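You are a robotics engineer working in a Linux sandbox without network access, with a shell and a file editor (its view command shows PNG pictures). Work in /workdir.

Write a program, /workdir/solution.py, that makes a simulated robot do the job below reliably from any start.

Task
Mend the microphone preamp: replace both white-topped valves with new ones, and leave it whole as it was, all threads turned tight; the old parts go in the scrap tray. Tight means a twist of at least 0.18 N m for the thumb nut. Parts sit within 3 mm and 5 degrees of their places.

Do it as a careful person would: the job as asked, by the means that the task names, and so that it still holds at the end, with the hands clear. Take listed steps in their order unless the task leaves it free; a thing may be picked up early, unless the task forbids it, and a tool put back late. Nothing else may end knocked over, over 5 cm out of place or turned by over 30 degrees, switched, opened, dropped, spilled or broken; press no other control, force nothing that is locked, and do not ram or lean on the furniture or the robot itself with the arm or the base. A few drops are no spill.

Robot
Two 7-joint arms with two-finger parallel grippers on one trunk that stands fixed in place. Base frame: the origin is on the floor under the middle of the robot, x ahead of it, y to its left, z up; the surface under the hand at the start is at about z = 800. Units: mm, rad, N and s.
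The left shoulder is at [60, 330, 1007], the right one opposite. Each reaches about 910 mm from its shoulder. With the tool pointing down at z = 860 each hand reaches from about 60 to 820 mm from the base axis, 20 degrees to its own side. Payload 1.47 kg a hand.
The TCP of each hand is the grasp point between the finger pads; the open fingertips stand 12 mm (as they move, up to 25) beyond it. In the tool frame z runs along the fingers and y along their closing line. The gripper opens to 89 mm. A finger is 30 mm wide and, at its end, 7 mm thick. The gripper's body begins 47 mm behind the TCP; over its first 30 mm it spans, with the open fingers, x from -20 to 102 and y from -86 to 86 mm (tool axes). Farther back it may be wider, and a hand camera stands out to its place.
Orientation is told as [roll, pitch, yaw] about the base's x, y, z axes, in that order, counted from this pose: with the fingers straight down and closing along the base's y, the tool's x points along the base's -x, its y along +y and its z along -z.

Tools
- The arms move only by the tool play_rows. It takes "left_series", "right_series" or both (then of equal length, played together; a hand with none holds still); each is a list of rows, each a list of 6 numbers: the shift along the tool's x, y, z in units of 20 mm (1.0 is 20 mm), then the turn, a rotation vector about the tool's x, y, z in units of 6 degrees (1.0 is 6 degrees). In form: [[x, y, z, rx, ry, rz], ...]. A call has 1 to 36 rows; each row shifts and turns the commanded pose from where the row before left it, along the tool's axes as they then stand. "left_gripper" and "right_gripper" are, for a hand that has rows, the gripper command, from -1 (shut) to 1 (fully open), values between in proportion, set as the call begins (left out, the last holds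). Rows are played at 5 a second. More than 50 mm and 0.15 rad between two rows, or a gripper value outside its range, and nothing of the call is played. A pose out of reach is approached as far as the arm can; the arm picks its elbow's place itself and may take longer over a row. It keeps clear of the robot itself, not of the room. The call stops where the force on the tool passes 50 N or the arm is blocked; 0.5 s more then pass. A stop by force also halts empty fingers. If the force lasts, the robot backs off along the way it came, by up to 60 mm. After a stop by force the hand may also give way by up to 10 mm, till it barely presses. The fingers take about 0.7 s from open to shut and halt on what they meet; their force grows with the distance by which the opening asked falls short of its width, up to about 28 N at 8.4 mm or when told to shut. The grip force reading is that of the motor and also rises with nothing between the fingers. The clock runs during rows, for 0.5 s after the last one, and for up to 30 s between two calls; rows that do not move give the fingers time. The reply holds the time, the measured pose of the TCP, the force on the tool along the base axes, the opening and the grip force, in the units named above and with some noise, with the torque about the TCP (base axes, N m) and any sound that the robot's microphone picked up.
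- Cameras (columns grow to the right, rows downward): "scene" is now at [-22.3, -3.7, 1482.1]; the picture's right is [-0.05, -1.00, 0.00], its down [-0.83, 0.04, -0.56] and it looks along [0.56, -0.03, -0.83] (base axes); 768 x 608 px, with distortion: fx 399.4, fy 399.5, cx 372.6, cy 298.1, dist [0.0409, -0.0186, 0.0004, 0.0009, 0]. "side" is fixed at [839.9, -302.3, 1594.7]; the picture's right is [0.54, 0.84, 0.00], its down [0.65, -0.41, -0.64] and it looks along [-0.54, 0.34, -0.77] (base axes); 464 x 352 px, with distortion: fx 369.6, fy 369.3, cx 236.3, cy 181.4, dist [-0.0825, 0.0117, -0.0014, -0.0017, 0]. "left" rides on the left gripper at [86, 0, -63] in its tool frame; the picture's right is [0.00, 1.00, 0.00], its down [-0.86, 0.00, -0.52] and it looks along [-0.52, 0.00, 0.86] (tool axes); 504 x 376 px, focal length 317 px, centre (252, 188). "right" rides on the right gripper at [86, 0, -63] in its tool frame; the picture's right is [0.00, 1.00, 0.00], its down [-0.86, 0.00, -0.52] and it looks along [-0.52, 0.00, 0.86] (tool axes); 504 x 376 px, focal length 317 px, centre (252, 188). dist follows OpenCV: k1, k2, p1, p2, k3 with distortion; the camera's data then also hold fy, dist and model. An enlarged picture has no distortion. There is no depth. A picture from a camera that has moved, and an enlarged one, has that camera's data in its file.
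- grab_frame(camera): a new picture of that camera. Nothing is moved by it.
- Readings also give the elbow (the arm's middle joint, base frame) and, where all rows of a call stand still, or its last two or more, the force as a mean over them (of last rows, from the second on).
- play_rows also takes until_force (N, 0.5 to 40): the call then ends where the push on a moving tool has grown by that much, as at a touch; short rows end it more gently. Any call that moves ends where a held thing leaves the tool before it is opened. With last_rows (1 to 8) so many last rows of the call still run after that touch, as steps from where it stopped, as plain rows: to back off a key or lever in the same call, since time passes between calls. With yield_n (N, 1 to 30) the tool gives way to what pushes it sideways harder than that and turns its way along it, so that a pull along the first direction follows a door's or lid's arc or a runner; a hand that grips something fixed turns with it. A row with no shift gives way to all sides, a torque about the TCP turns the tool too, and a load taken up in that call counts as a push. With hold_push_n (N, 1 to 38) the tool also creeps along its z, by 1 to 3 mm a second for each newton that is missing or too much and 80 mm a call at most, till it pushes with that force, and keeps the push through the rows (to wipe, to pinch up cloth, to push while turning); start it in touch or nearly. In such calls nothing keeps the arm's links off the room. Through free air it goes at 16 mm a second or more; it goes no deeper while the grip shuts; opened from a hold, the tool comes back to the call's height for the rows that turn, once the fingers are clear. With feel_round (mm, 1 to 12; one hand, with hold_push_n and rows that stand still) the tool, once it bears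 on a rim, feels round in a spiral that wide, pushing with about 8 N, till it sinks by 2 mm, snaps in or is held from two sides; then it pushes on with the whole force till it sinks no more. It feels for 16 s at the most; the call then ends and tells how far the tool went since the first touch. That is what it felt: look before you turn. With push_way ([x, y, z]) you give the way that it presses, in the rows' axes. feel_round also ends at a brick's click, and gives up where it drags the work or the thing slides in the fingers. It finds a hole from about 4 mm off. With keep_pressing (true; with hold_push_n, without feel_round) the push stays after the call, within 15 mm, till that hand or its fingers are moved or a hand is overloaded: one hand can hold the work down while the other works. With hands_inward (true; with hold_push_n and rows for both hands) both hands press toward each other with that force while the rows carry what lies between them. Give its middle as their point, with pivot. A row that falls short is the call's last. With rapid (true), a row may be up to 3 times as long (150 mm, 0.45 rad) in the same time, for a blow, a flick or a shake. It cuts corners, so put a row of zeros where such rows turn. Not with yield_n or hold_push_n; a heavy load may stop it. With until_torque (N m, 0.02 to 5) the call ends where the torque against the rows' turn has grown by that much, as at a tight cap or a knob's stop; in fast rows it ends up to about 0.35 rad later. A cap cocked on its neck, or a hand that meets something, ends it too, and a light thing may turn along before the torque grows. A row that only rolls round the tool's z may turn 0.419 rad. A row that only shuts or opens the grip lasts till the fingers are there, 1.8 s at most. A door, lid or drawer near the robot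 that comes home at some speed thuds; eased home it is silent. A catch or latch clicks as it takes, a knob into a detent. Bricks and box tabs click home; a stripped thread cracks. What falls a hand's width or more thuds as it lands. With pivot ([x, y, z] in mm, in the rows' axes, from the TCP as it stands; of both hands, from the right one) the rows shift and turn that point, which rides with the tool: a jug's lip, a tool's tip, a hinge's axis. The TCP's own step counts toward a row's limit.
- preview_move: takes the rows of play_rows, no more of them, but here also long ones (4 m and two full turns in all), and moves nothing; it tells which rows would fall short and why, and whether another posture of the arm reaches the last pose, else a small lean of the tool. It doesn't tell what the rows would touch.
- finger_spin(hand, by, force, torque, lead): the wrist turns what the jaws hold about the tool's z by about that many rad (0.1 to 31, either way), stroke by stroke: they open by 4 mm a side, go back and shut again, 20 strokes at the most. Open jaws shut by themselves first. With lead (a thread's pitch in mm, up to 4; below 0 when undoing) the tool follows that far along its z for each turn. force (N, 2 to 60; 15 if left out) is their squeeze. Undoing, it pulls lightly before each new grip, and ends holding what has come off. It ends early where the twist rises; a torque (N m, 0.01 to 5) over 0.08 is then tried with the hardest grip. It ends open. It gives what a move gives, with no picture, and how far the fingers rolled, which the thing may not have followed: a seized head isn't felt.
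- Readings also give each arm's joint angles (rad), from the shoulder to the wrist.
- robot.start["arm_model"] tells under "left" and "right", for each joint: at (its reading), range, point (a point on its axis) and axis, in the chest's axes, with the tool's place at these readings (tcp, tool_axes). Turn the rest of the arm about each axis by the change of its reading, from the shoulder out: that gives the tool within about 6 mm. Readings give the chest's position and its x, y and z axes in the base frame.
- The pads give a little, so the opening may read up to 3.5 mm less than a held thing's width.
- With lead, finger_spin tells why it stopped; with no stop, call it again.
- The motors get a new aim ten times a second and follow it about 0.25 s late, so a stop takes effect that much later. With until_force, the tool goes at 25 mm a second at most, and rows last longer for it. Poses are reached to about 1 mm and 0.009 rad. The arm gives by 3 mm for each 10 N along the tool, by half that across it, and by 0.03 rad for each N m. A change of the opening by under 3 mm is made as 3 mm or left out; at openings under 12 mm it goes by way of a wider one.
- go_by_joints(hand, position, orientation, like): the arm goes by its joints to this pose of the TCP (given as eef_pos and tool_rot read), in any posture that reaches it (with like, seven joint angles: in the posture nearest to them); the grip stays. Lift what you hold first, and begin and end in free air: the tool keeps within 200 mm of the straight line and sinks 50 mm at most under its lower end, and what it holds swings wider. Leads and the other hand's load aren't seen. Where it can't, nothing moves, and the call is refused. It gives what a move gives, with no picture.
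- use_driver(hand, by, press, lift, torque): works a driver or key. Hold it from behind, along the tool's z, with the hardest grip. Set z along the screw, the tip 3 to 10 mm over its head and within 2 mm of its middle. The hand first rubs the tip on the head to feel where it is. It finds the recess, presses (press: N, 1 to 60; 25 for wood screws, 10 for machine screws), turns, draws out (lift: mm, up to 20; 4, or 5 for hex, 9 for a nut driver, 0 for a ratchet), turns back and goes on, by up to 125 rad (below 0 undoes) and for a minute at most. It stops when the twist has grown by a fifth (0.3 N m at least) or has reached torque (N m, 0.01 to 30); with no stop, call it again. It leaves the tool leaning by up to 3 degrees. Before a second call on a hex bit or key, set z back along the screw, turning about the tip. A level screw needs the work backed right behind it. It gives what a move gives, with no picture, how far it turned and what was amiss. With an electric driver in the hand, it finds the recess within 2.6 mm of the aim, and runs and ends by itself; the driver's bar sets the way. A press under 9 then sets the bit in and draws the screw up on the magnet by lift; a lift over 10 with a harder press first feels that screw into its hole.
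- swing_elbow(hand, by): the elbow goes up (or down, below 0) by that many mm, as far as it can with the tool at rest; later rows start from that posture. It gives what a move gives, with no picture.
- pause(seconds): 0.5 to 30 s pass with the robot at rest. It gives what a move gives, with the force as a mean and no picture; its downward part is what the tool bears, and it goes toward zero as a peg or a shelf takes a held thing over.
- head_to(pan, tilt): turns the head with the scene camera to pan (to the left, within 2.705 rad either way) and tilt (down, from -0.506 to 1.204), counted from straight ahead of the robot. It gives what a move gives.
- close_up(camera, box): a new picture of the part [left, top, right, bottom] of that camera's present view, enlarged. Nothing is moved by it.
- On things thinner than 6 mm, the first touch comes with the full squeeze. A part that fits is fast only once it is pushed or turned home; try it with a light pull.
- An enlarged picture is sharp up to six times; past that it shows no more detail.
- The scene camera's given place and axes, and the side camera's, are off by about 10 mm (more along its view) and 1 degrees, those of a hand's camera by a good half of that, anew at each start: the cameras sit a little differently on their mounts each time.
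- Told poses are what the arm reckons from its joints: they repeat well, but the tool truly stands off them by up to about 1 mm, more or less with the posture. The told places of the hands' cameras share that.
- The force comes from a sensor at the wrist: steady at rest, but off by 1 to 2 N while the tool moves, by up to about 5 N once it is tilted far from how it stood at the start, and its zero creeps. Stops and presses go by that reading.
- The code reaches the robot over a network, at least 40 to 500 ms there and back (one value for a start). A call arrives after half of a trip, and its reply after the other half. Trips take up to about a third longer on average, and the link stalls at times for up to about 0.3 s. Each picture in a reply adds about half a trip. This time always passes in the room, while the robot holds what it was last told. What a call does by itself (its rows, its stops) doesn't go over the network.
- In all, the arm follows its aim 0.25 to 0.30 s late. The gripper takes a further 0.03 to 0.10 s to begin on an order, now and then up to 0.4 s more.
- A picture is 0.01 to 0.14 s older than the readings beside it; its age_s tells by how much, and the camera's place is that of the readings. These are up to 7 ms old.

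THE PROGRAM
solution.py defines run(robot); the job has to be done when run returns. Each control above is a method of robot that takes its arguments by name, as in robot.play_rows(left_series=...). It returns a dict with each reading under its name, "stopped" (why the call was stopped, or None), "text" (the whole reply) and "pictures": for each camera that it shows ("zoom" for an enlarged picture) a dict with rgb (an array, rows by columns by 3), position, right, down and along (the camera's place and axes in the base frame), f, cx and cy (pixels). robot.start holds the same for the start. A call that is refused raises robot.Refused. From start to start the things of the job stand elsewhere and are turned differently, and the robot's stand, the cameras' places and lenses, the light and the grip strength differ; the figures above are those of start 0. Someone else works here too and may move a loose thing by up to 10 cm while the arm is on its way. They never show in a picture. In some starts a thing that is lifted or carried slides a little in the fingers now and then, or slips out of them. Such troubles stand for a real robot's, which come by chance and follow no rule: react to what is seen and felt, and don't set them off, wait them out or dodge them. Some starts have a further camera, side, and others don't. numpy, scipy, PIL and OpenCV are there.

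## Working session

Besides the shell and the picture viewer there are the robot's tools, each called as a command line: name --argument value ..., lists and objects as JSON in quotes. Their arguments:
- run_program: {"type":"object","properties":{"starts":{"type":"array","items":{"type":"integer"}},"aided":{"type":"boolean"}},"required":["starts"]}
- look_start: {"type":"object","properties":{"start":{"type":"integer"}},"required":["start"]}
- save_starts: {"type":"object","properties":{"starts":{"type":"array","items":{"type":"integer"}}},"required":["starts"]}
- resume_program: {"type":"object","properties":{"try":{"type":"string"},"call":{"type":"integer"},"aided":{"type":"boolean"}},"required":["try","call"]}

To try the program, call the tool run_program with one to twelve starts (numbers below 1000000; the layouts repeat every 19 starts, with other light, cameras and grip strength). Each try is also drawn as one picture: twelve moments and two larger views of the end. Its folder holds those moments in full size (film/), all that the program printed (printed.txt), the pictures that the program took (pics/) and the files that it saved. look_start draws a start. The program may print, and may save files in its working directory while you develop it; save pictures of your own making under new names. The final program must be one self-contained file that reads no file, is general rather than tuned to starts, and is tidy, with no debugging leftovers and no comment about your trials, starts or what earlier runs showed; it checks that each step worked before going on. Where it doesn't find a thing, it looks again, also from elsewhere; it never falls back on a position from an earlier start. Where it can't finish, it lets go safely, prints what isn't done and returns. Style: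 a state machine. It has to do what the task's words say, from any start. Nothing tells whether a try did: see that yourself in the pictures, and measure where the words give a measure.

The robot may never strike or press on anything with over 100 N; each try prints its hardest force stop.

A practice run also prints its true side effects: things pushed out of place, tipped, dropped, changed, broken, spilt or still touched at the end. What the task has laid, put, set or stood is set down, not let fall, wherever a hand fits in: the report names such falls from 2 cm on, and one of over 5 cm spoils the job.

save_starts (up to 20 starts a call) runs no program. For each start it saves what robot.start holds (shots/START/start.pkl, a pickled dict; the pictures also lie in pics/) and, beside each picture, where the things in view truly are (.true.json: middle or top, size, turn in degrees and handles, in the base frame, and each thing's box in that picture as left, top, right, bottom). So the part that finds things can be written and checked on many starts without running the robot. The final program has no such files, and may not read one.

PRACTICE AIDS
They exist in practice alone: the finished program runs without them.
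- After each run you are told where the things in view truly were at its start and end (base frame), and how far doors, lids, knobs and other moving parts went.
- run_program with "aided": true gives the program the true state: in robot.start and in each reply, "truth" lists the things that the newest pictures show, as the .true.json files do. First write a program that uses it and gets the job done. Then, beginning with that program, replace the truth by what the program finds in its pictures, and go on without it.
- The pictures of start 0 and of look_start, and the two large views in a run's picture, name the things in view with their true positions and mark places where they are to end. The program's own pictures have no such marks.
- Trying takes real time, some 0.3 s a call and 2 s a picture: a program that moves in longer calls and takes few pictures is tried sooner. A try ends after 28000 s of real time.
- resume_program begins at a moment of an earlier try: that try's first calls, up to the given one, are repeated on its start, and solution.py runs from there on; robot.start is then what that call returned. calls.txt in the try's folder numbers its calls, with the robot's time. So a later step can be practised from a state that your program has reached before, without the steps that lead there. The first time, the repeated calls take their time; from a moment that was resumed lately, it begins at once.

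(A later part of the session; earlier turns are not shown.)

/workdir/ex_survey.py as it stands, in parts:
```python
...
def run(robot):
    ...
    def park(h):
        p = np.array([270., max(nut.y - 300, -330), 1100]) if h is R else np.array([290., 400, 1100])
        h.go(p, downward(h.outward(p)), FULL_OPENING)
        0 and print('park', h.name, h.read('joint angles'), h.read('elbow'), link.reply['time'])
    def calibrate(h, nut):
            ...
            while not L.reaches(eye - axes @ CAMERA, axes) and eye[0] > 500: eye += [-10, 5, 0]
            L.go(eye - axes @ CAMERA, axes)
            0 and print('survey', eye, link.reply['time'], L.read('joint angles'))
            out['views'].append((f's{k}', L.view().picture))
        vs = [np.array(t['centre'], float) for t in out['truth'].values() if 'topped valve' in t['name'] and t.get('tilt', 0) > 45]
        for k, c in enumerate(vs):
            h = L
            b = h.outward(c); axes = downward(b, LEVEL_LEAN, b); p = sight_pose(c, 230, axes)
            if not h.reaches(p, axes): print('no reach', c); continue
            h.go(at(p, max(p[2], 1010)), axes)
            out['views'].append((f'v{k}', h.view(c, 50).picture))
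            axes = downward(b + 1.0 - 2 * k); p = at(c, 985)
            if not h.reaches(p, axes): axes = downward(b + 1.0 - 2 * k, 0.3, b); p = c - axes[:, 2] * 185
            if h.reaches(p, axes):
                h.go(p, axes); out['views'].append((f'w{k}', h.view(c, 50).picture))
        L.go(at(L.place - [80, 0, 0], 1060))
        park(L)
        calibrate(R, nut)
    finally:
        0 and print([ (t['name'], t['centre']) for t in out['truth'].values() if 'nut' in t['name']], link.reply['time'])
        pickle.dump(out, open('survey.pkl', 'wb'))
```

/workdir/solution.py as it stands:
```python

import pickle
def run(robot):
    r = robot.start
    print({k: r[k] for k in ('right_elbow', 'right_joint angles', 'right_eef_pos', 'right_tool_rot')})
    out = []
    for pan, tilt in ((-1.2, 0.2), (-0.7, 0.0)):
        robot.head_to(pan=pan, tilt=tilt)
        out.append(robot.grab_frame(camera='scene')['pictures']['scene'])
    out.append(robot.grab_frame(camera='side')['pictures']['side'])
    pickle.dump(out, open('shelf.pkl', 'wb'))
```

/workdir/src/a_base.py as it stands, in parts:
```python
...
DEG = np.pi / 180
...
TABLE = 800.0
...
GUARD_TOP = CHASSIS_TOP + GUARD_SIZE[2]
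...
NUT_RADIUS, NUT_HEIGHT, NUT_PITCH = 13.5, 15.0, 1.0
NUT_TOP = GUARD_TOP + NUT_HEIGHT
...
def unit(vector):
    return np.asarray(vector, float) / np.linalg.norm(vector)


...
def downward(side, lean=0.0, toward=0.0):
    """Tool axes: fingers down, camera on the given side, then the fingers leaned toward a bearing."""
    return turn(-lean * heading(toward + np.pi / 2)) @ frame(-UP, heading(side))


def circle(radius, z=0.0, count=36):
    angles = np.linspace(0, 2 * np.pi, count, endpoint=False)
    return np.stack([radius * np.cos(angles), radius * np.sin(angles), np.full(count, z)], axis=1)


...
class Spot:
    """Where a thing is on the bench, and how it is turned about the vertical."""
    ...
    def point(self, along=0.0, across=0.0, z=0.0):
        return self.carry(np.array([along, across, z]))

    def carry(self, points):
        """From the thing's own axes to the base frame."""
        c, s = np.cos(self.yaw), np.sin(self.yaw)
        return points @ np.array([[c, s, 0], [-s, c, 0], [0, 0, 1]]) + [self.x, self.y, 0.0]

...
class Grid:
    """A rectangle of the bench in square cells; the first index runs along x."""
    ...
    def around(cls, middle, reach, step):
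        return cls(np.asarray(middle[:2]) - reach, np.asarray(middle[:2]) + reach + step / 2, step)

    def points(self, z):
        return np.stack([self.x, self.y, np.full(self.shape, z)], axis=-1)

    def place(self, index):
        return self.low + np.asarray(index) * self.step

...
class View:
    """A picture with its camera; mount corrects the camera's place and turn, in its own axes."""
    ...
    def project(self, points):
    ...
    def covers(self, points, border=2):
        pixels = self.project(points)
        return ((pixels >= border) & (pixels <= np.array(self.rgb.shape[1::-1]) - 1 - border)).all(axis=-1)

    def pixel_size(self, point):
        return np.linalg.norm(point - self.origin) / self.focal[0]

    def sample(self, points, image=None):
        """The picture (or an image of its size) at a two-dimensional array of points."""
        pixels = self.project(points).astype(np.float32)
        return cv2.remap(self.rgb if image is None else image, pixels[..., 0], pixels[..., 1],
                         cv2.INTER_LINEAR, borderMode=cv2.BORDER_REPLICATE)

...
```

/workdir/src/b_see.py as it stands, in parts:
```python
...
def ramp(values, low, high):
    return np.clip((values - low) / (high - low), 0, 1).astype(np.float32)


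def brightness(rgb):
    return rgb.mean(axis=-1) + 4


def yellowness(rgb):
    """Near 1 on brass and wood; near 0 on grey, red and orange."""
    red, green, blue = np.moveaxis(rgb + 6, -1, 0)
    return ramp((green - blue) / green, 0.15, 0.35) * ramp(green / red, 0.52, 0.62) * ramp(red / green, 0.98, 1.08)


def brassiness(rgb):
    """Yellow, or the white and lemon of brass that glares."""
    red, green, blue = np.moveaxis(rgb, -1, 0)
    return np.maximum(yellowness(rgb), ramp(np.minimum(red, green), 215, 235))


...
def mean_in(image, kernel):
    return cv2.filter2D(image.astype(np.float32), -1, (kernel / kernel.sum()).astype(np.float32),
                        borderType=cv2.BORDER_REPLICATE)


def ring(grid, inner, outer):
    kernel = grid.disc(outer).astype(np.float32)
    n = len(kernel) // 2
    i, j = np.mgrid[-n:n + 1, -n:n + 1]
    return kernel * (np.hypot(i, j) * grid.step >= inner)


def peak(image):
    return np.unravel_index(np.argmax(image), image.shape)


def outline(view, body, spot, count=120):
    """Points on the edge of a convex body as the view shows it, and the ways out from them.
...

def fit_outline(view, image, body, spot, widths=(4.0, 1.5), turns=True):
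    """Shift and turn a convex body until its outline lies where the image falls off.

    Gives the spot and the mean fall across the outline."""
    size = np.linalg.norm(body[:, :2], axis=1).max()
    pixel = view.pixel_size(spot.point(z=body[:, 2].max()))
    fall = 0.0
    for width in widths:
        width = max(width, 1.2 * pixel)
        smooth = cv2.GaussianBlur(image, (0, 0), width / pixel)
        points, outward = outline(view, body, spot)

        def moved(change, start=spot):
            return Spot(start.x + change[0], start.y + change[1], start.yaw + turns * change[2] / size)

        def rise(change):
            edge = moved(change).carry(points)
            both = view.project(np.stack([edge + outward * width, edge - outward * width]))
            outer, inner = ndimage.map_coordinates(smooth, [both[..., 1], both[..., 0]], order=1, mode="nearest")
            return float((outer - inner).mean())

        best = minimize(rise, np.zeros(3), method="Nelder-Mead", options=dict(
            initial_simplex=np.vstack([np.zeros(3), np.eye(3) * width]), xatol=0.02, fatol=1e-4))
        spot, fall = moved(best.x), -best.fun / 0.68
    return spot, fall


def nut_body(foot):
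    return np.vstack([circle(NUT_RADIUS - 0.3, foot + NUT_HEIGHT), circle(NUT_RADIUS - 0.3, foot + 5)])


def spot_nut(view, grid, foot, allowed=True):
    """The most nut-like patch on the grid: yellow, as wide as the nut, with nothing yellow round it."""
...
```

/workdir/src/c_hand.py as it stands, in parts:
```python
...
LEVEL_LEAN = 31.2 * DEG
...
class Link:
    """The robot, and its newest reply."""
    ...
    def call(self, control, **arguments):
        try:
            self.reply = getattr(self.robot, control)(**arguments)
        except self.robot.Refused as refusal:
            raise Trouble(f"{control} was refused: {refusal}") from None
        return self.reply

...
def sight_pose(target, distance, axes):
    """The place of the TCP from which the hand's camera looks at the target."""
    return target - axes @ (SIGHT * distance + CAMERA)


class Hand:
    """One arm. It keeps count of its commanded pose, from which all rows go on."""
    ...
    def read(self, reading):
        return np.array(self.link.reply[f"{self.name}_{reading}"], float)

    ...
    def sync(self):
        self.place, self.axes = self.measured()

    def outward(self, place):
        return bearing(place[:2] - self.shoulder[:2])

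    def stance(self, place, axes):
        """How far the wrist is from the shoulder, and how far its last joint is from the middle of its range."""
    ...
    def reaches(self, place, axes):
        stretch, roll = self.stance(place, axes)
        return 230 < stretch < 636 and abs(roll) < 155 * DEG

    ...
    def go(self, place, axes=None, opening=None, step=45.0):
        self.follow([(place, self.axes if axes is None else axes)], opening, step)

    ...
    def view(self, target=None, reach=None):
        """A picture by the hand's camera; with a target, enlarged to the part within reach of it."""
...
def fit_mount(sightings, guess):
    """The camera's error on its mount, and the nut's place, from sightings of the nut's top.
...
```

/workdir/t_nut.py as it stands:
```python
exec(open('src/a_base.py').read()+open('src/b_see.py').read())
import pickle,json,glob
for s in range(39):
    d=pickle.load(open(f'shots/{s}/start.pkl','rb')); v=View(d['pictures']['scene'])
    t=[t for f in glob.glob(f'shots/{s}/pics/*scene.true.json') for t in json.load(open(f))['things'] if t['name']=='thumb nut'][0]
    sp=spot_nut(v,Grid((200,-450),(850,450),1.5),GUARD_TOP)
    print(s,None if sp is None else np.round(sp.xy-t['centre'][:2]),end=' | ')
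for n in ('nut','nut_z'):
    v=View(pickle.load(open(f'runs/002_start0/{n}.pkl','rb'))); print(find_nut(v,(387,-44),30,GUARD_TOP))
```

```bash
cd /workdir; cat > ex_elbow.py <<'E'

np.set_printoptions(precision=2, suppress=True, linewidth=170)
def run(robot):
    link = Link(robot); L, R = Hand(link, 'left'), Hand(link, 'right')
    nut = spot_nut(View(robot.start['pictures']['scene']), Grid((200, -450), (850, 450), 1.5), GUARD_TOP)
    def say(t):
        e = R.read('elbow')
        print(t, link.reply['time'], R.read('joint angles'), e, 'gap', np.hypot(max(190 - e[0], 0), max(e[1] + 358, 0)).round())
    def posture(q1):
        q = R.read('joint angles'); q[2] += q[0] - q1; q[0] = q1
        rep = link.call('go_by_joints', hand='right', position=list(R.read('eef_pos')), orientation=list(R.read('tool_rot')), like=[float(a) for a in q])
        R.sync(); say('posture')
    p = np.array([290., 400, 1100]); L.go(p, downward(L.outward(p)))
    park = np.array([240., max(nut.y - 260, -330), 1100])
    for rep in range(2):
        R.go(park, downward(R.outward(park))); say('park')
        if rep == 0: posture(1.4)
        h = R; b = h.outward(nut.xy)
        plan = [(0, LEVEL_LEAN, 250, 0), (-100, 0, 270, 110), (-100, 0, 158, 0), (0, 0, 158, 0), (100, 0, 158, 0), (100, 0, 270, -110), (0, LEVEL_LEAN, 190, 0), (0,0,158,0)]
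        for k, (tw, lean, dist, side) in enumerate(plan):
            axes = downward(b + tw * DEG, lean, b); top = nut.point(z=NUT_TOP)
            p = sight_pose(top, dist, axes) + axes[:, 1] * side
            h.go(p, axes); say(k)
        h.go(nut.point(70, 0, 1000), downward(0)); say('far')
        h.go(nut.point(-30, 0, 1000), downward(0)); say('near')
E
cat src/a_base.py src/b_see.py src/c_hand.py ex_elbow.py > solution.py
```

```text
(no output)
```

run_program --starts '[24]' --aided true

```text
start 24: the program ran to its end; ended at 68 s after 24 calls; force stops 0; side effects: none; picture: runs/013_start24/film.png
truly, at the start (base frame, mm): microphone preamp middle [373.0, 36.0, 869.0], turned 178.0 degrees; valve guard middle [374.0, 61.0, 889.0], turned 178.0 degrees; silver-topped valve middle [432.0, 214.0, 811.0], turned -36.0 degrees; silver-topped valve middle [542.0, 150.0, 811.0], turned -111.0 degrees; thumb nut middle [374.0, 61.0, 934.0], turned 178.0 degrees; scrap tray top [305.0, 170.0, 803.0], turned 180.0 degrees; soldering iron middle [302.0, -202.0, 841.0], turned -90.0 degrees; circuit board middle [460.0, -120.0, 850.0], turned 180.0 degrees; scrap tray middle [305.0, 170.0, 815.0], turned 180.0 degrees; circuit board holder middle [460.0, -120.0, 823.0], turned 180.0 degrees; soldering iron cord middle [247.0, -170.0, 809.0]; soldering iron rest middle [300.0, -200.0, 825.0], turned -90.0 degrees; valve holder middle [446.0, 164.0, 808.0], turned 170.0 degrees; solder wire reel middle [490.0, -218.0, 831.0], turned -90.0 degrees
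truly, at the end (base frame, mm): microphone preamp middle [373.0, 36.0, 869.0], turned 178.0 degrees; valve guard middle [374.0, 61.0, 889.0], turned 178.0 degrees; silver-topped valve middle [432.0, 214.0, 811.0], turned -36.0 degrees; silver-topped valve middle [542.0, 150.0, 811.0], turned -111.0 degrees; thumb nut middle [374.0, 61.0, 934.0], turned 178.0 degrees; scrap tray top [305.0, 170.0, 803.0], turned 180.0 degrees; scrap tray middle [305.0, 170.0, 815.0], turned 180.0 degrees; valve holder middle [446.0, 164.0, 808.0], turned 170.0 degrees; circuit board middle [460.0, -120.0, 850.0], turned 180.0 degrees; soldering iron middle [302.0, -202.0, 841.0], turned -90.0 degrees; circuit board holder middle [460.0, -120.0, 823.0], turned 180.0 degrees; soldering iron cord middle [247.0, -170.0, 809.0]; soldering iron rest middle [300.0, -200.0, 825.0], turned -90.0 degrees; solder wire reel middle [490.0, -218.0, 831.0], turned -90.0 degrees; solder reel stand middle [515.0, -218.0, 833.0], turned -90.0 degrees; lead tester test button middle [660.0, -90.0, 856.0], slid to -0.0 (shut 0.0, open 3.0)
truly, parts that move: tip temperature knob turns from 0 (shut) to 270 (open) degrees: 0 at the start, 0 to 0 on the way, 0 at the end; soldering station power switch turns from 0 (shut) to 48 (open) degrees: -0 at the start, -0 to -0 on the way, -0 at the end; lead tester test button slides from 0 (shut) to 3 (open) mm: -0 at the start, -0 to -0 on the way, -0 at the end
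park 10.5 [ 0.15 -0.9   0.26  2.33  0.21  1.7  -0.3 ] [-138.  -347.  1228.9] gap 328.0
posture 12.3 [ 0.95 -0.87 -0.17  2.33 -0.13  1.67  0.18] [ -44.  -491.1 1235.2] gap 234.0
0 14.4 [ 1.08 -0.48 -0.14  2.34 -0.11  0.74  0.08] [  24.9 -412.1 1291. ] gap 165.0
1 18.7 [ 0.73 -0.32  0.08  1.96  0.02  1.51  1.63] [  25.  -356.1 1301.9] gap 165.0
2 20.4 [ 0.76  0.07  0.17  1.83 -0.01  1.25  1.76] [ 106.  -274.  1296.1] gap 119.0
3 23.9 [ 0.7   0.05  0.23  1.84 -0.01  1.25  0.01] [ 103.  -277.9 1297. ] gap 118.0
4 27.5 [ 0.63  0.07  0.29  1.82 -0.02  1.25 -1.73] [ 109.2 -276.1 1296.1] gap 115.0
5 29.1 [ 0.76 -0.33  0.2   1.96  0.06  1.51 -1.72] [  19.8 -354.  1301. ] gap 170.0
6 33.5 [ 0.48 -0.48  0.41  2.48  0.35  0.59 -0.26] [ -30.8 -354.  1289.1] gap 221.0
7 35.2 [ 0.37  0.06  0.56  1.84 -0.03  1.25  0.02] [ 108.1 -281.  1297. ] gap 112.0
far 37.5 [ 0.41  0.25  0.46  1.66 -0.11  1.26  0.9 ] [ 159.  -261.1 1279. ] gap 102.0
near 39.0 [ 0.46  0.01  0.52  1.93 -0.01  1.2   0.97] [  93.  -285.  1298.9] gap 121.0
park 41.3 [ 0.52 -0.85  0.07  2.33  0.05  1.66 -0.07] [-104.  -418.9 1238.9] gap 294.0
0 43.4 [ 0.63 -0.49  0.25  2.34  0.2   0.75 -0.15] [ -22.8 -373.9 1289.9] gap 213.0
1 48.0 [ 0.2  -0.37  0.5   1.95  0.18  1.53  1.48] [  -8. -318. 1297.] gap 202.0
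2 49.6 [ 0.25  0.09  0.7   1.83 -0.06  1.25  1.79] [ 115.  -281.2 1295. ] gap 107.0
3 53.2 [ 0.19  0.07  0.75  1.85 -0.05  1.25  0.04] [ 110. -284. 1297.] gap 109.0
4 56.7 [ 0.14  0.1   0.81  1.82 -0.08  1.25 -1.7 ] [ 119.1 -282.8 1294.9] gap 103.0
5 58.4 [ 0.13 -0.44  0.67  1.95  0.27  1.55 -1.91] [ -30.9 -309.  1290. ] gap 226.0
6 62.7 [-0.13 -0.74  0.89  2.42  0.9   0.83 -0.64] [-106.  -266.9 1246. ] gap 310.0
7 64.4 [-0.89 -0.38  1.61  1.83  0.39  1.32 -0.29] [  31.  -210.8 1277.8] gap 217.0
far 66.7 [-1.28 -0.66  1.73  1.62  0.66  1.44  0.39] [  56.9 -137.  1233.2] gap 258.0
near 68.2 [-0.79 -0.61  1.45  1.89  0.62  1.38  0.5 ] [ -17.9 -178.1 1250. ] gap 275.0
```

```bash
cd /workdir; cat > dev.py <<'E'
import pickle,glob,os
for f in sorted(glob.glob('/workdir/src/[a-e]_*.py')): exec(open(f).read())
np.set_printoptions(precision=2,suppress=True,linewidth=170)
def sheet(ims,cols,name='v/m.png',scale=1.0,labels=None):
    out=[]
    for k,i in enumerate(ims):
        i=np.asarray(i)
        if i.ndim==2: i=np.dstack([i*255.0]*3)
        i=np.clip(i,0,255).astype(np.uint8)
        if scale!=1: i=cv2.resize(i,None,fx=scale,fy=scale,interpolation=cv2.INTER_AREA)
        i=np.ascontiguousarray(i)
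        if labels: cv2.putText(i,str(labels[k]),(3,14),0,0.45,(255,255,0),1)
        out.append(i)
    H=max(i.shape[0] for i in out);W=max(i.shape[1] for i in out)
    rows=-(-len(out)//cols); S=np.zeros((rows*H,cols*W,3),np.uint8)
    for k,i in enumerate(out): S[k//cols*H:k//cols*H+i.shape[0],k%cols*W:k%cols*W+i.shape[1]]=i
    cv2.imwrite('/workdir/'+name,S[:,:,::-1])
def surveys():
    for f in sorted(glob.glob('/workdir/runs/*/survey.pkl')):
        if '/010_' in f: continue
        yield f.split('/')[-2],pickle.load(open(f,'rb'))
E
cat > t.py <<'E'
from dev import *
ims=[];lab=[]
for n,d in surveys():
    if n[-2:] in('23','26'):
        for k,p in d['views']:
            if k.startswith('right'): ims.append(p['rgb']);lab.append(n+k)
sheet(ims,7,scale=0.55,labels=lab)
E
python3 t.py
```

```text
(no output)
```

View /workdir/v/m.png

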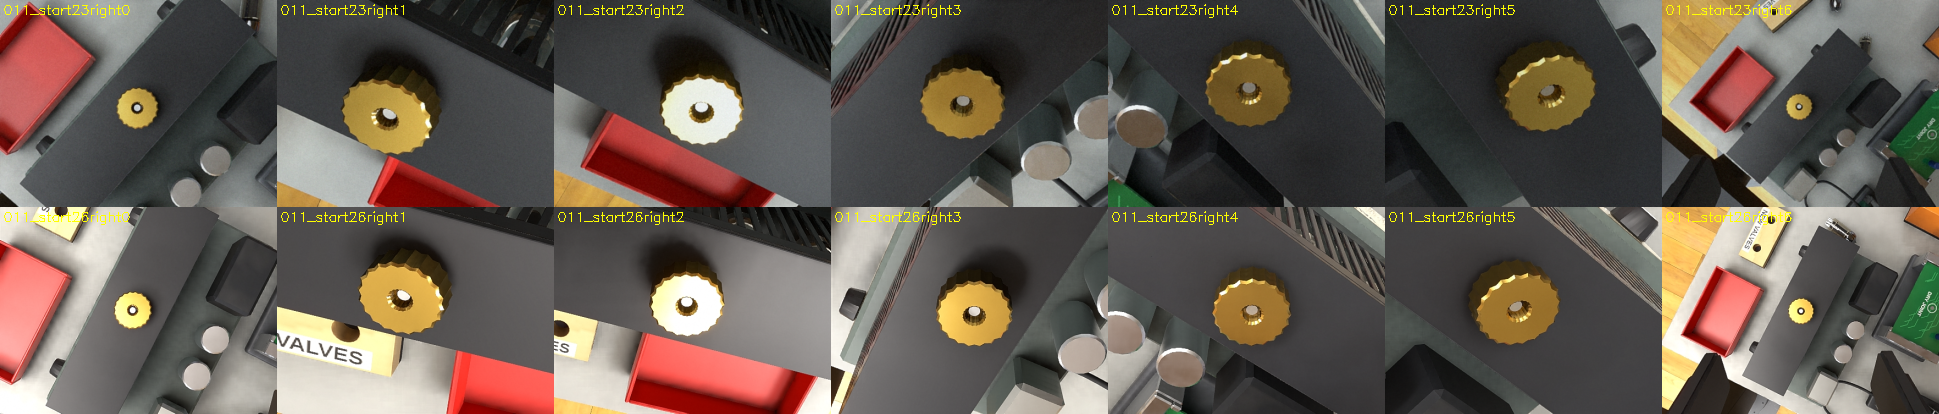

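```bash
cd /workdir; python3 - <<'E'
s=open('src/b_see.py').read()
s=s[:s.index('def nut_body(foot)')]+'''def fit_circle(view, image, spot, z, low, high):
    """The level circle, with a radius between low and high, across which the image falls off most.

    Gives its middle, its radius and the share of it that is seen."""
    ways = circle(1.0, count=90)
    terms = np.c_[ways[:, :2], np.ones(len(ways))]
    radii = np.arange(low - 2, high + 2, 0.1)
    smooth = cv2.GaussianBlur(image, (0, 0), max(0.8, 0.2 / view.pixel_size(spot.point(z=z))))
    for _ in range(3):
        profiles = view.sample(spot.point(z=z) + ways[:, None] * radii[:, None], smooth)
        edges = radii[ndimage.gaussian_filter1d(profiles, 2, axis=1, order=1).argmin(axis=1)]
        fit = least_squares(lambda c: terms @ c - edges, [0, 0, np.median(edges)], loss="cauchy", f_scale=0.5)
        spot = Spot(spot.x + fit.x[0], spot.y + fit.x[1], spot.yaw)
    return spot, fit.x[2], float((abs(fit.fun) < 0.8).mean()) * (low < fit.x[2] < high)


def spot_nut(view, grid, foot, allowed=True):
    """The most nut-like patch on the grid: brass, as wide as the nut, with nothing yellow round it."""
    z = foot + NUT_HEIGHT
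    rgb = view.plan(grid, z)
    brass = brassiness(rgb) * view.covers(grid.points(z))
    score = mean_in(brass, ring(grid, 5, 12)) - 2 * mean_in(yellowness(rgb), ring(grid, 19, 24))
    light = brightness(rgb)
    if foot > TABLE:
        score *= ramp(mean_in(light, ring(grid, 5, 12)) / mean_in(light, ring(grid, 17, 23)), 1.0, 1.5)
    else:
        score -= mean_in(brass, ring(grid, 19, 24))
    index = peak(score * allowed)
    return Spot(*grid.place(index)) if (score * allowed)[index] > 0.4 else None


def find_nut(view, near, reach, foot):
    """The nut's axis, if the nut stands at that height within reach of a place."""
    spot = spot_nut(view, Grid.around(near, reach, 1.0), foot)
    if spot is None:
        return None
    light = brightness(view.rgb)
    image = light if foot > TABLE else brassiness(view.rgb) * np.minimum(light, 120)
    spot, _, seen = fit_circle(view, image, spot, foot + NUT_HEIGHT, 10.5, 15.5)
    return spot if seen > 0.6 else None
'''
s=s.replace("ramp(np.minimum(red, green), 215, 235)","ramp(np.minimum(red, green), 195, 220)")
open('src/b_see.py','w').write(s)
E
python3 t_nut.py | tail -2 | cut -c1-900; cat > t.py <<'E'
from dev import *
for n,d in surveys():
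  t=[t for t in d['truth'].values() if t['name']=='thumb nut'][0]['centre']
  for h in ('left','right'):
    m=np.zeros(6); nut=Spot(t[0]+15,t[1]-15); S=[]
    plan = [(0, LEVEL_LEAN, 250, 0), (-100, 0, 270, 110), (-100, 0, 158, 0), (0, 0, 158, 0), (100, 0, 158, 0), (100, 0, 270, -110), (0, LEVEL_LEAN, 190, 0)]
    rs=[]
    for k,p in d['views']:
        if not k.startswith(h): continue
        _,lean,_,side=plan[int(k[-1])]
        v=View(p,m); sp=find_nut(v,nut.xy,55,GUARD_TOP)
        if sp is None: print('miss',n,k); continue
        rs.append(fit_circle(v,brightness(v.rgb),sp,NUT_TOP,10.5,15.5)[2])
        S.append((p,v.axes.T@unit(sp.point(z=NUT_TOP)-v.origin),0.6 if lean else 0.4 if side else 0.15))
        m,nut,res=fit_mount(S,sp)
    print(n,h,m[:3],m[3:]/DEG,nut.xy-t[:2],abs(res).max().round(2),min(rs))
    d['cal'][h]=(m,nut.xy)
  pickle.dump(d,open(f'runs/{n}/survey.pkl','wb'))
E
python3 t.py
```

```text
0 [-24. -14.] | 1 [16.  7.] | 2 [ -2. -11.] | 3 [-2. -2.] | 4 [ 22. -11.] | 5 [ 6. 11.] | 6 [-11.   0.] | 7 [-18.  -0.] | 8 [-26.  -8.] | 9 [ 8. -6.] | 10 [30. -8.] | 11 [-11.  -8.] | 12 [13. -6.] | 13 [ 0. -2.] | 14 [ -2. -13.] | 15 [-21.   7.] | 16 [-0.  6.] | 17 [ -4. -10.] | 18 [  2. -10.] | 19 [  6. -19.] | 20 [ -9. -17.] | 21 [-10.  -8.] | 22 [3. 6.] | 23 [ 7. -6.] | 24 [-16.   4.] | 25 [-14.   4.] | 26 [-18.  -6.] | 27 [-12. -18.] | 28 [-18.   4.] | 29 [-16. -15.] | 30 [-0.  1.] | 31 [ 2. -3.] | 32 [-4.  4.] | 33 [ 0. -2.] | 34 [-12.  -6.] | 35 [-2.  6.] | 36 [ 9. -4.] | 37 [-14.  -2.] | 38 [-1.  8.] | Spot(x=np.float64(391.3730565403505), y=np.float64(-51.85335205896344), yaw=0.0)
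Spot(x=np.float64(391.77165415291256), y=np.float64(-51.36539424546456), yaw=0.0)
011_start19 left [-1.23  2.43  3.11] [-0.06  0.02 -0.18] [0.35 0.93] 1.48 0.9111111111111111
011_start19 right [ 2.31 -2.08 -0.4 ] [-0.08 -0.29 -0.46] [-0.55  0.24] 2.09 0.9111111111111111
011_start21 left [-0.83  3.35 -3.83] [0.21 0.15 0.47] [-1.98 -0.33] 1.29 0.9555555555555556
011_start21 right [ 1.43 -6.26 -7.96] [0.08 0.21 0.26] [-0.5  -0.05] 1.95 0.8222222222222222
011_start22 left [-3.38 -0.72  5.11] [0.1  0.29 0.33] [ 0.62 -0.43] 1.7 0.9444444444444444
011_start22 right [0.24 4.31 3.54] [-0.42 -0.13 -0.39] [ 0.52 -0.02] 1.69 0.9333333333333333
011_start23 left [-3.8   1.92 -3.92] [ 0.17  0.38 -0.53] [-0.5  -0.52] 2.35 0.9444444444444444
011_start23 right [ 1.67 -3.23 12.08] [ 0.06 -0.23 -0.66] [0.29 0.09] 2.5 0.9
011_start24 left [-1.11  1.52 -4.47] [ 0.11 -0.13 -0.48] [ 0.35 -0.  ] 1.39 0.8888888888888888
011_start24 right [ 2.26 -4.91 -0.94] [0.35 0.11 0.05] [0.3  0.56] 1.62 0.9111111111111111
011_start26 left [-1.08  3.93 -1.05] [-0.12  0.37  0.26] [-0.04  1.52] 2.15 0.9222222222222223
011_start26 right [ 2.83  0.18 -8.56] [-0.14  0.61  0.81] [0.23 0.7 ] 0.42 0.8555555555555555
```

```bash
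cd /workdir; cat > t.py <<'E'
from dev import *
plan = [(0, LEVEL_LEAN, 250, 0), (-100, 0, 270, 110), (-100, 0, 158, 0), (0, 0, 158, 0), (100, 0, 158, 0), (100, 0, 270, -110), (0, LEVEL_LEAN, 190, 0)]
def variant(v,sp,kind):
    light=brightness(v.rgb); top=np.median(v.sample(sp.carry(circle(9,NUT_TOP))[None],light))
    if kind=='plain': img=light
    elif kind=='clip': img=np.minimum(light,top)
    elif kind=='clip8': img=np.minimum(light,0.8*top)
    elif kind=='abs': img=-abs(light-top)
    elif kind=='col':
        c=np.median(v.sample(sp.carry(circle(9,NUT_TOP))[None])[0],axis=0); img=-np.minimum(np.linalg.norm(v.rgb-c,axis=2),0.4*np.linalg.norm(c))
    elif kind=='yel':
        return fit_outline(v,brassiness(v.rgb),np.vstack([circle(13.2,NUT_TOP),circle(13.2,NUT_TOP-10)]),sp,(1.5,.6),False)[0],0
    s,r,_=fit_circle(v,img.astype('f4'),sp,NUT_TOP,11.5,14.5); return s,r
for kind in ('plain','clip','clip8','abs','col','yel'):
  R=[];rad=[];off=[]
  for n,d in surveys():
    t=[t for t in d['truth'].values() if t['name']=='thumb nut'][0]['centre']
    for h in ('left','right'):
        m,xy=d['cal'][h]; S=[]
        for k,p in d['views']:
            if not k.startswith(h): continue
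            _,lean,_,side=plan[int(k[-1])]
            v=View(p,m); sp,r=variant(v,Spot(*xy),kind); rad.append(r)
            S.append((p,v.axes.T@unit(sp.point(z=NUT_TOP)-v.origin),0.6 if lean else 0.4 if side else 0.15))
        m,nut,res=fit_mount(S,sp); R.append(np.sqrt((res**2).mean())); off.append(nut.xy-t[:2])
  print(kind,np.array(R),np.mean(R).round(2),np.mean(rad).round(2),np.std(rad).round(2),np.std(off,axis=0))
E
python3 t.py
```

```text
plain [0.83 0.95 0.66 0.95 0.68 0.77 1.14 1.05 0.71 0.75 1.05 0.25] 0.82 12.72 0.26 [0.69 0.57]
clip [0.82 0.93 0.66 0.9  0.7  0.77 1.15 1.   0.7  0.71 1.04 0.21] 0.8 12.74 0.26 [0.7  0.57]
clip8 [0.73 0.89 0.65 0.96 0.59 0.74 1.02 0.93 0.52 0.66 1.   0.35] 0.75 12.81 0.24 [0.7  0.58]
abs [0.89 0.68 0.82 0.78 0.53 0.72 1.33 1.06 0.56 0.58 1.08 0.51] 0.8 12.63 0.21 [0.67 0.58]
col [0.85 0.55 0.33 0.45 0.46 0.16 0.97 0.85 0.55 0.46 0.9  0.59] 0.59 12.42 0.14 [0.65 0.58]
yel [0.38 0.36 0.4  0.43 0.2  0.48 0.23 0.43 0.23 0.51 0.37 0.96] 0.41 0.0 0.0 [0.66 0.56]
```

```bash
cd /workdir; python3 - <<'E'
s=open('src/b_see.py').read()
a=s.index('def fit_outline'); b=s.index('def spot_nut')
s=s[:a]+'''def fit_outline(view, image, body, spot, widths=(4.0, 1.5), is_round=False):
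    """Shift a convex body, and turn it or (a round one) swell it, till its outline lies where the image falls off.

    Gives the spot and the mean fall across the outline."""
    size = np.linalg.norm(body[:, :2], axis=1).max()
    pixel = view.pixel_size(spot.point(z=body[:, 2].max()))
    swell, fall = 0.0, 0.0
    for width in widths:
        width = max(width, 1.2 * pixel)
        smooth = cv2.GaussianBlur(image, (0, 0), width / pixel)
        points, outward = outline(view, body, spot)

        def moved(change, start=spot):
            return Spot(start.x + change[0], start.y + change[1], start.yaw + (not is_round) * change[2] / size)

        def rise(change):
            edge = moved(change).carry(points) + outward * is_round * np.clip(change[2], -0.2 * size, 0.2 * size)
            both = view.project(np.stack([edge + outward * width, edge - outward * width]))
            outer, inner = ndimage.map_coordinates(smooth, [both[..., 1], both[..., 0]], order=1, mode="nearest")
            return float((outer - inner).mean())

        simplex = np.vstack([np.zeros(3), np.eye(3) * width]) + [0, 0, swell]
        best = minimize(rise, simplex[0], method="Nelder-Mead",
                        options=dict(initial_simplex=simplex, xatol=0.02, fatol=1e-4))
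        spot, fall, swell = moved(best.x), -best.fun / 0.68, best.x[2] * is_round
    return spot, fall


'''+s[b:]
s=s[:s.index('    light = brightness(view.rgb)\n    image = light if')]+'''    body = np.vstack([circle(NUT_RADIUS - 0.3, foot + NUT_HEIGHT), circle(NUT_RADIUS - 0.3, foot + 5)])
    spot, fall = fit_outline(view, brassiness(view.rgb), body, spot, (2.0, 0.6), is_round=True)
    return spot if fall > 0.4 else None
'''
open('src/b_see.py','w').write(s)
E
cat > t.py <<'E'
from dev import *
for n,d in surveys():
  t=[t for t in d['truth'].values() if t['name']=='thumb nut'][0]['centre']
  for h in ('left','right'):
    m=np.zeros(6); nut=Spot(t[0]+15,t[1]-15); S=[]
    plan = [(0, LEVEL_LEAN, 250, 0), (-100, 0, 270, 110), (-100, 0, 158, 0), (0, 0, 158, 0), (100, 0, 158, 0), (100, 0, 270, -110), (0, LEVEL_LEAN, 190, 0)]
    for k,p in d['views']:
        if not k.startswith(h): continue
        _,lean,_,side=plan[int(k[-1])]
        v=View(p,m); sp=find_nut(v,nut.xy,55,GUARD_TOP)
        if sp is None: print('miss',n,k); continue
        S.append((p,v.axes.T@unit(sp.point(z=NUT_TOP)-v.origin),0.6 if lean else 0.4 if side else 0.15))
        m,nut,res=fit_mount(S,sp)
    print(n,h,m[:3],m[3:]/DEG,nut.xy-t[:2],abs(res).max().round(2))
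    d['cal'][h]=(m,nut.xy)
  pickle.dump(d,open(f'runs/{n}/survey.pkl','wb'))
E
python3 t.py
python3 - <<'E'
s=open('/workdir/ex_survey.py').read()
s=s.replace("p = np.array([270., max(nut.y - 300, -330), 1100])","p = np.array([240., max(nut.y - 260, -330), 1100])")
s=s.replace("        0 and print('park'","""        if h is R:
            link.call('go_by_joints', hand='right', position=list(R.read('eef_pos')), orientation=list(R.read('tool_rot')), like=[R.outward(p) - 0.9, -0.9, 0.5, 2.3, 0.4, 1.7, -0.6]); R.sync()
        0 and print('park'""")
s=s.replace("        calibrate(R, nut)","        calibrate(R, nut); print(R.read('elbow'))")
s=s.replace("if not h.reaches(p, axes): print('no reach', c); continue","if h.stance(p, axes)[0] < 240: p = sight_pose(c, 290, axes)\n            if h.stance(p, axes)[0] > 636: continue")
open('/workdir/ex_survey.py','w').write(s)
E
cat src/a_base.py src/b_see.py src/c_hand.py ex_survey.py > solution.py
```

```text
011_start19 left [-1.21  2.68  2.81] [ 0.01  0.01 -0.11] [0.35 0.72] 0.88
011_start19 right [ 2.58 -2.06 -0.14] [-0.1  -0.37 -0.46] [-0.5  -0.07] 0.76
011_start21 left [-0.9   3.48 -4.16] [0.27 0.17 0.49] [-1.75 -0.39] 0.86
011_start21 right [ 1.68 -6.31 -7.44] [0.05 0.13 0.25] [-0.45 -0.29] 0.73
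011_start22 left [-3.07 -0.64  4.98] [0.1  0.21 0.33] [ 0.49 -0.62] 0.43
011_start22 right [0.4  3.99 3.61] [-0.51 -0.19 -0.42] [ 0.52 -0.24] 1.23
011_start23 left [-3.87  2.04 -4.49] [ 0.23  0.4  -0.51] [-0.21 -0.67] 0.52
011_start23 right [ 1.83 -2.7  12.42] [ 0.18 -0.28 -0.51] [ 0.51 -0.29] 0.85
011_start24 left [-1.1   1.33 -4.81] [ 0.09 -0.13 -0.44] [ 0.48 -0.11] 0.51
011_start24 right [ 2.12 -4.74 -1.88] [0.39 0.18 0.04] [0.51 0.24] 0.9
011_start26 left [-1.07  4.04 -1.44] [-0.06  0.37  0.31] [0.22 1.35] 0.81
011_start26 right [ 3.32  0.66 -7.91] [-0.02  0.5   0.9 ] [0.43 0.42] 1.92
```

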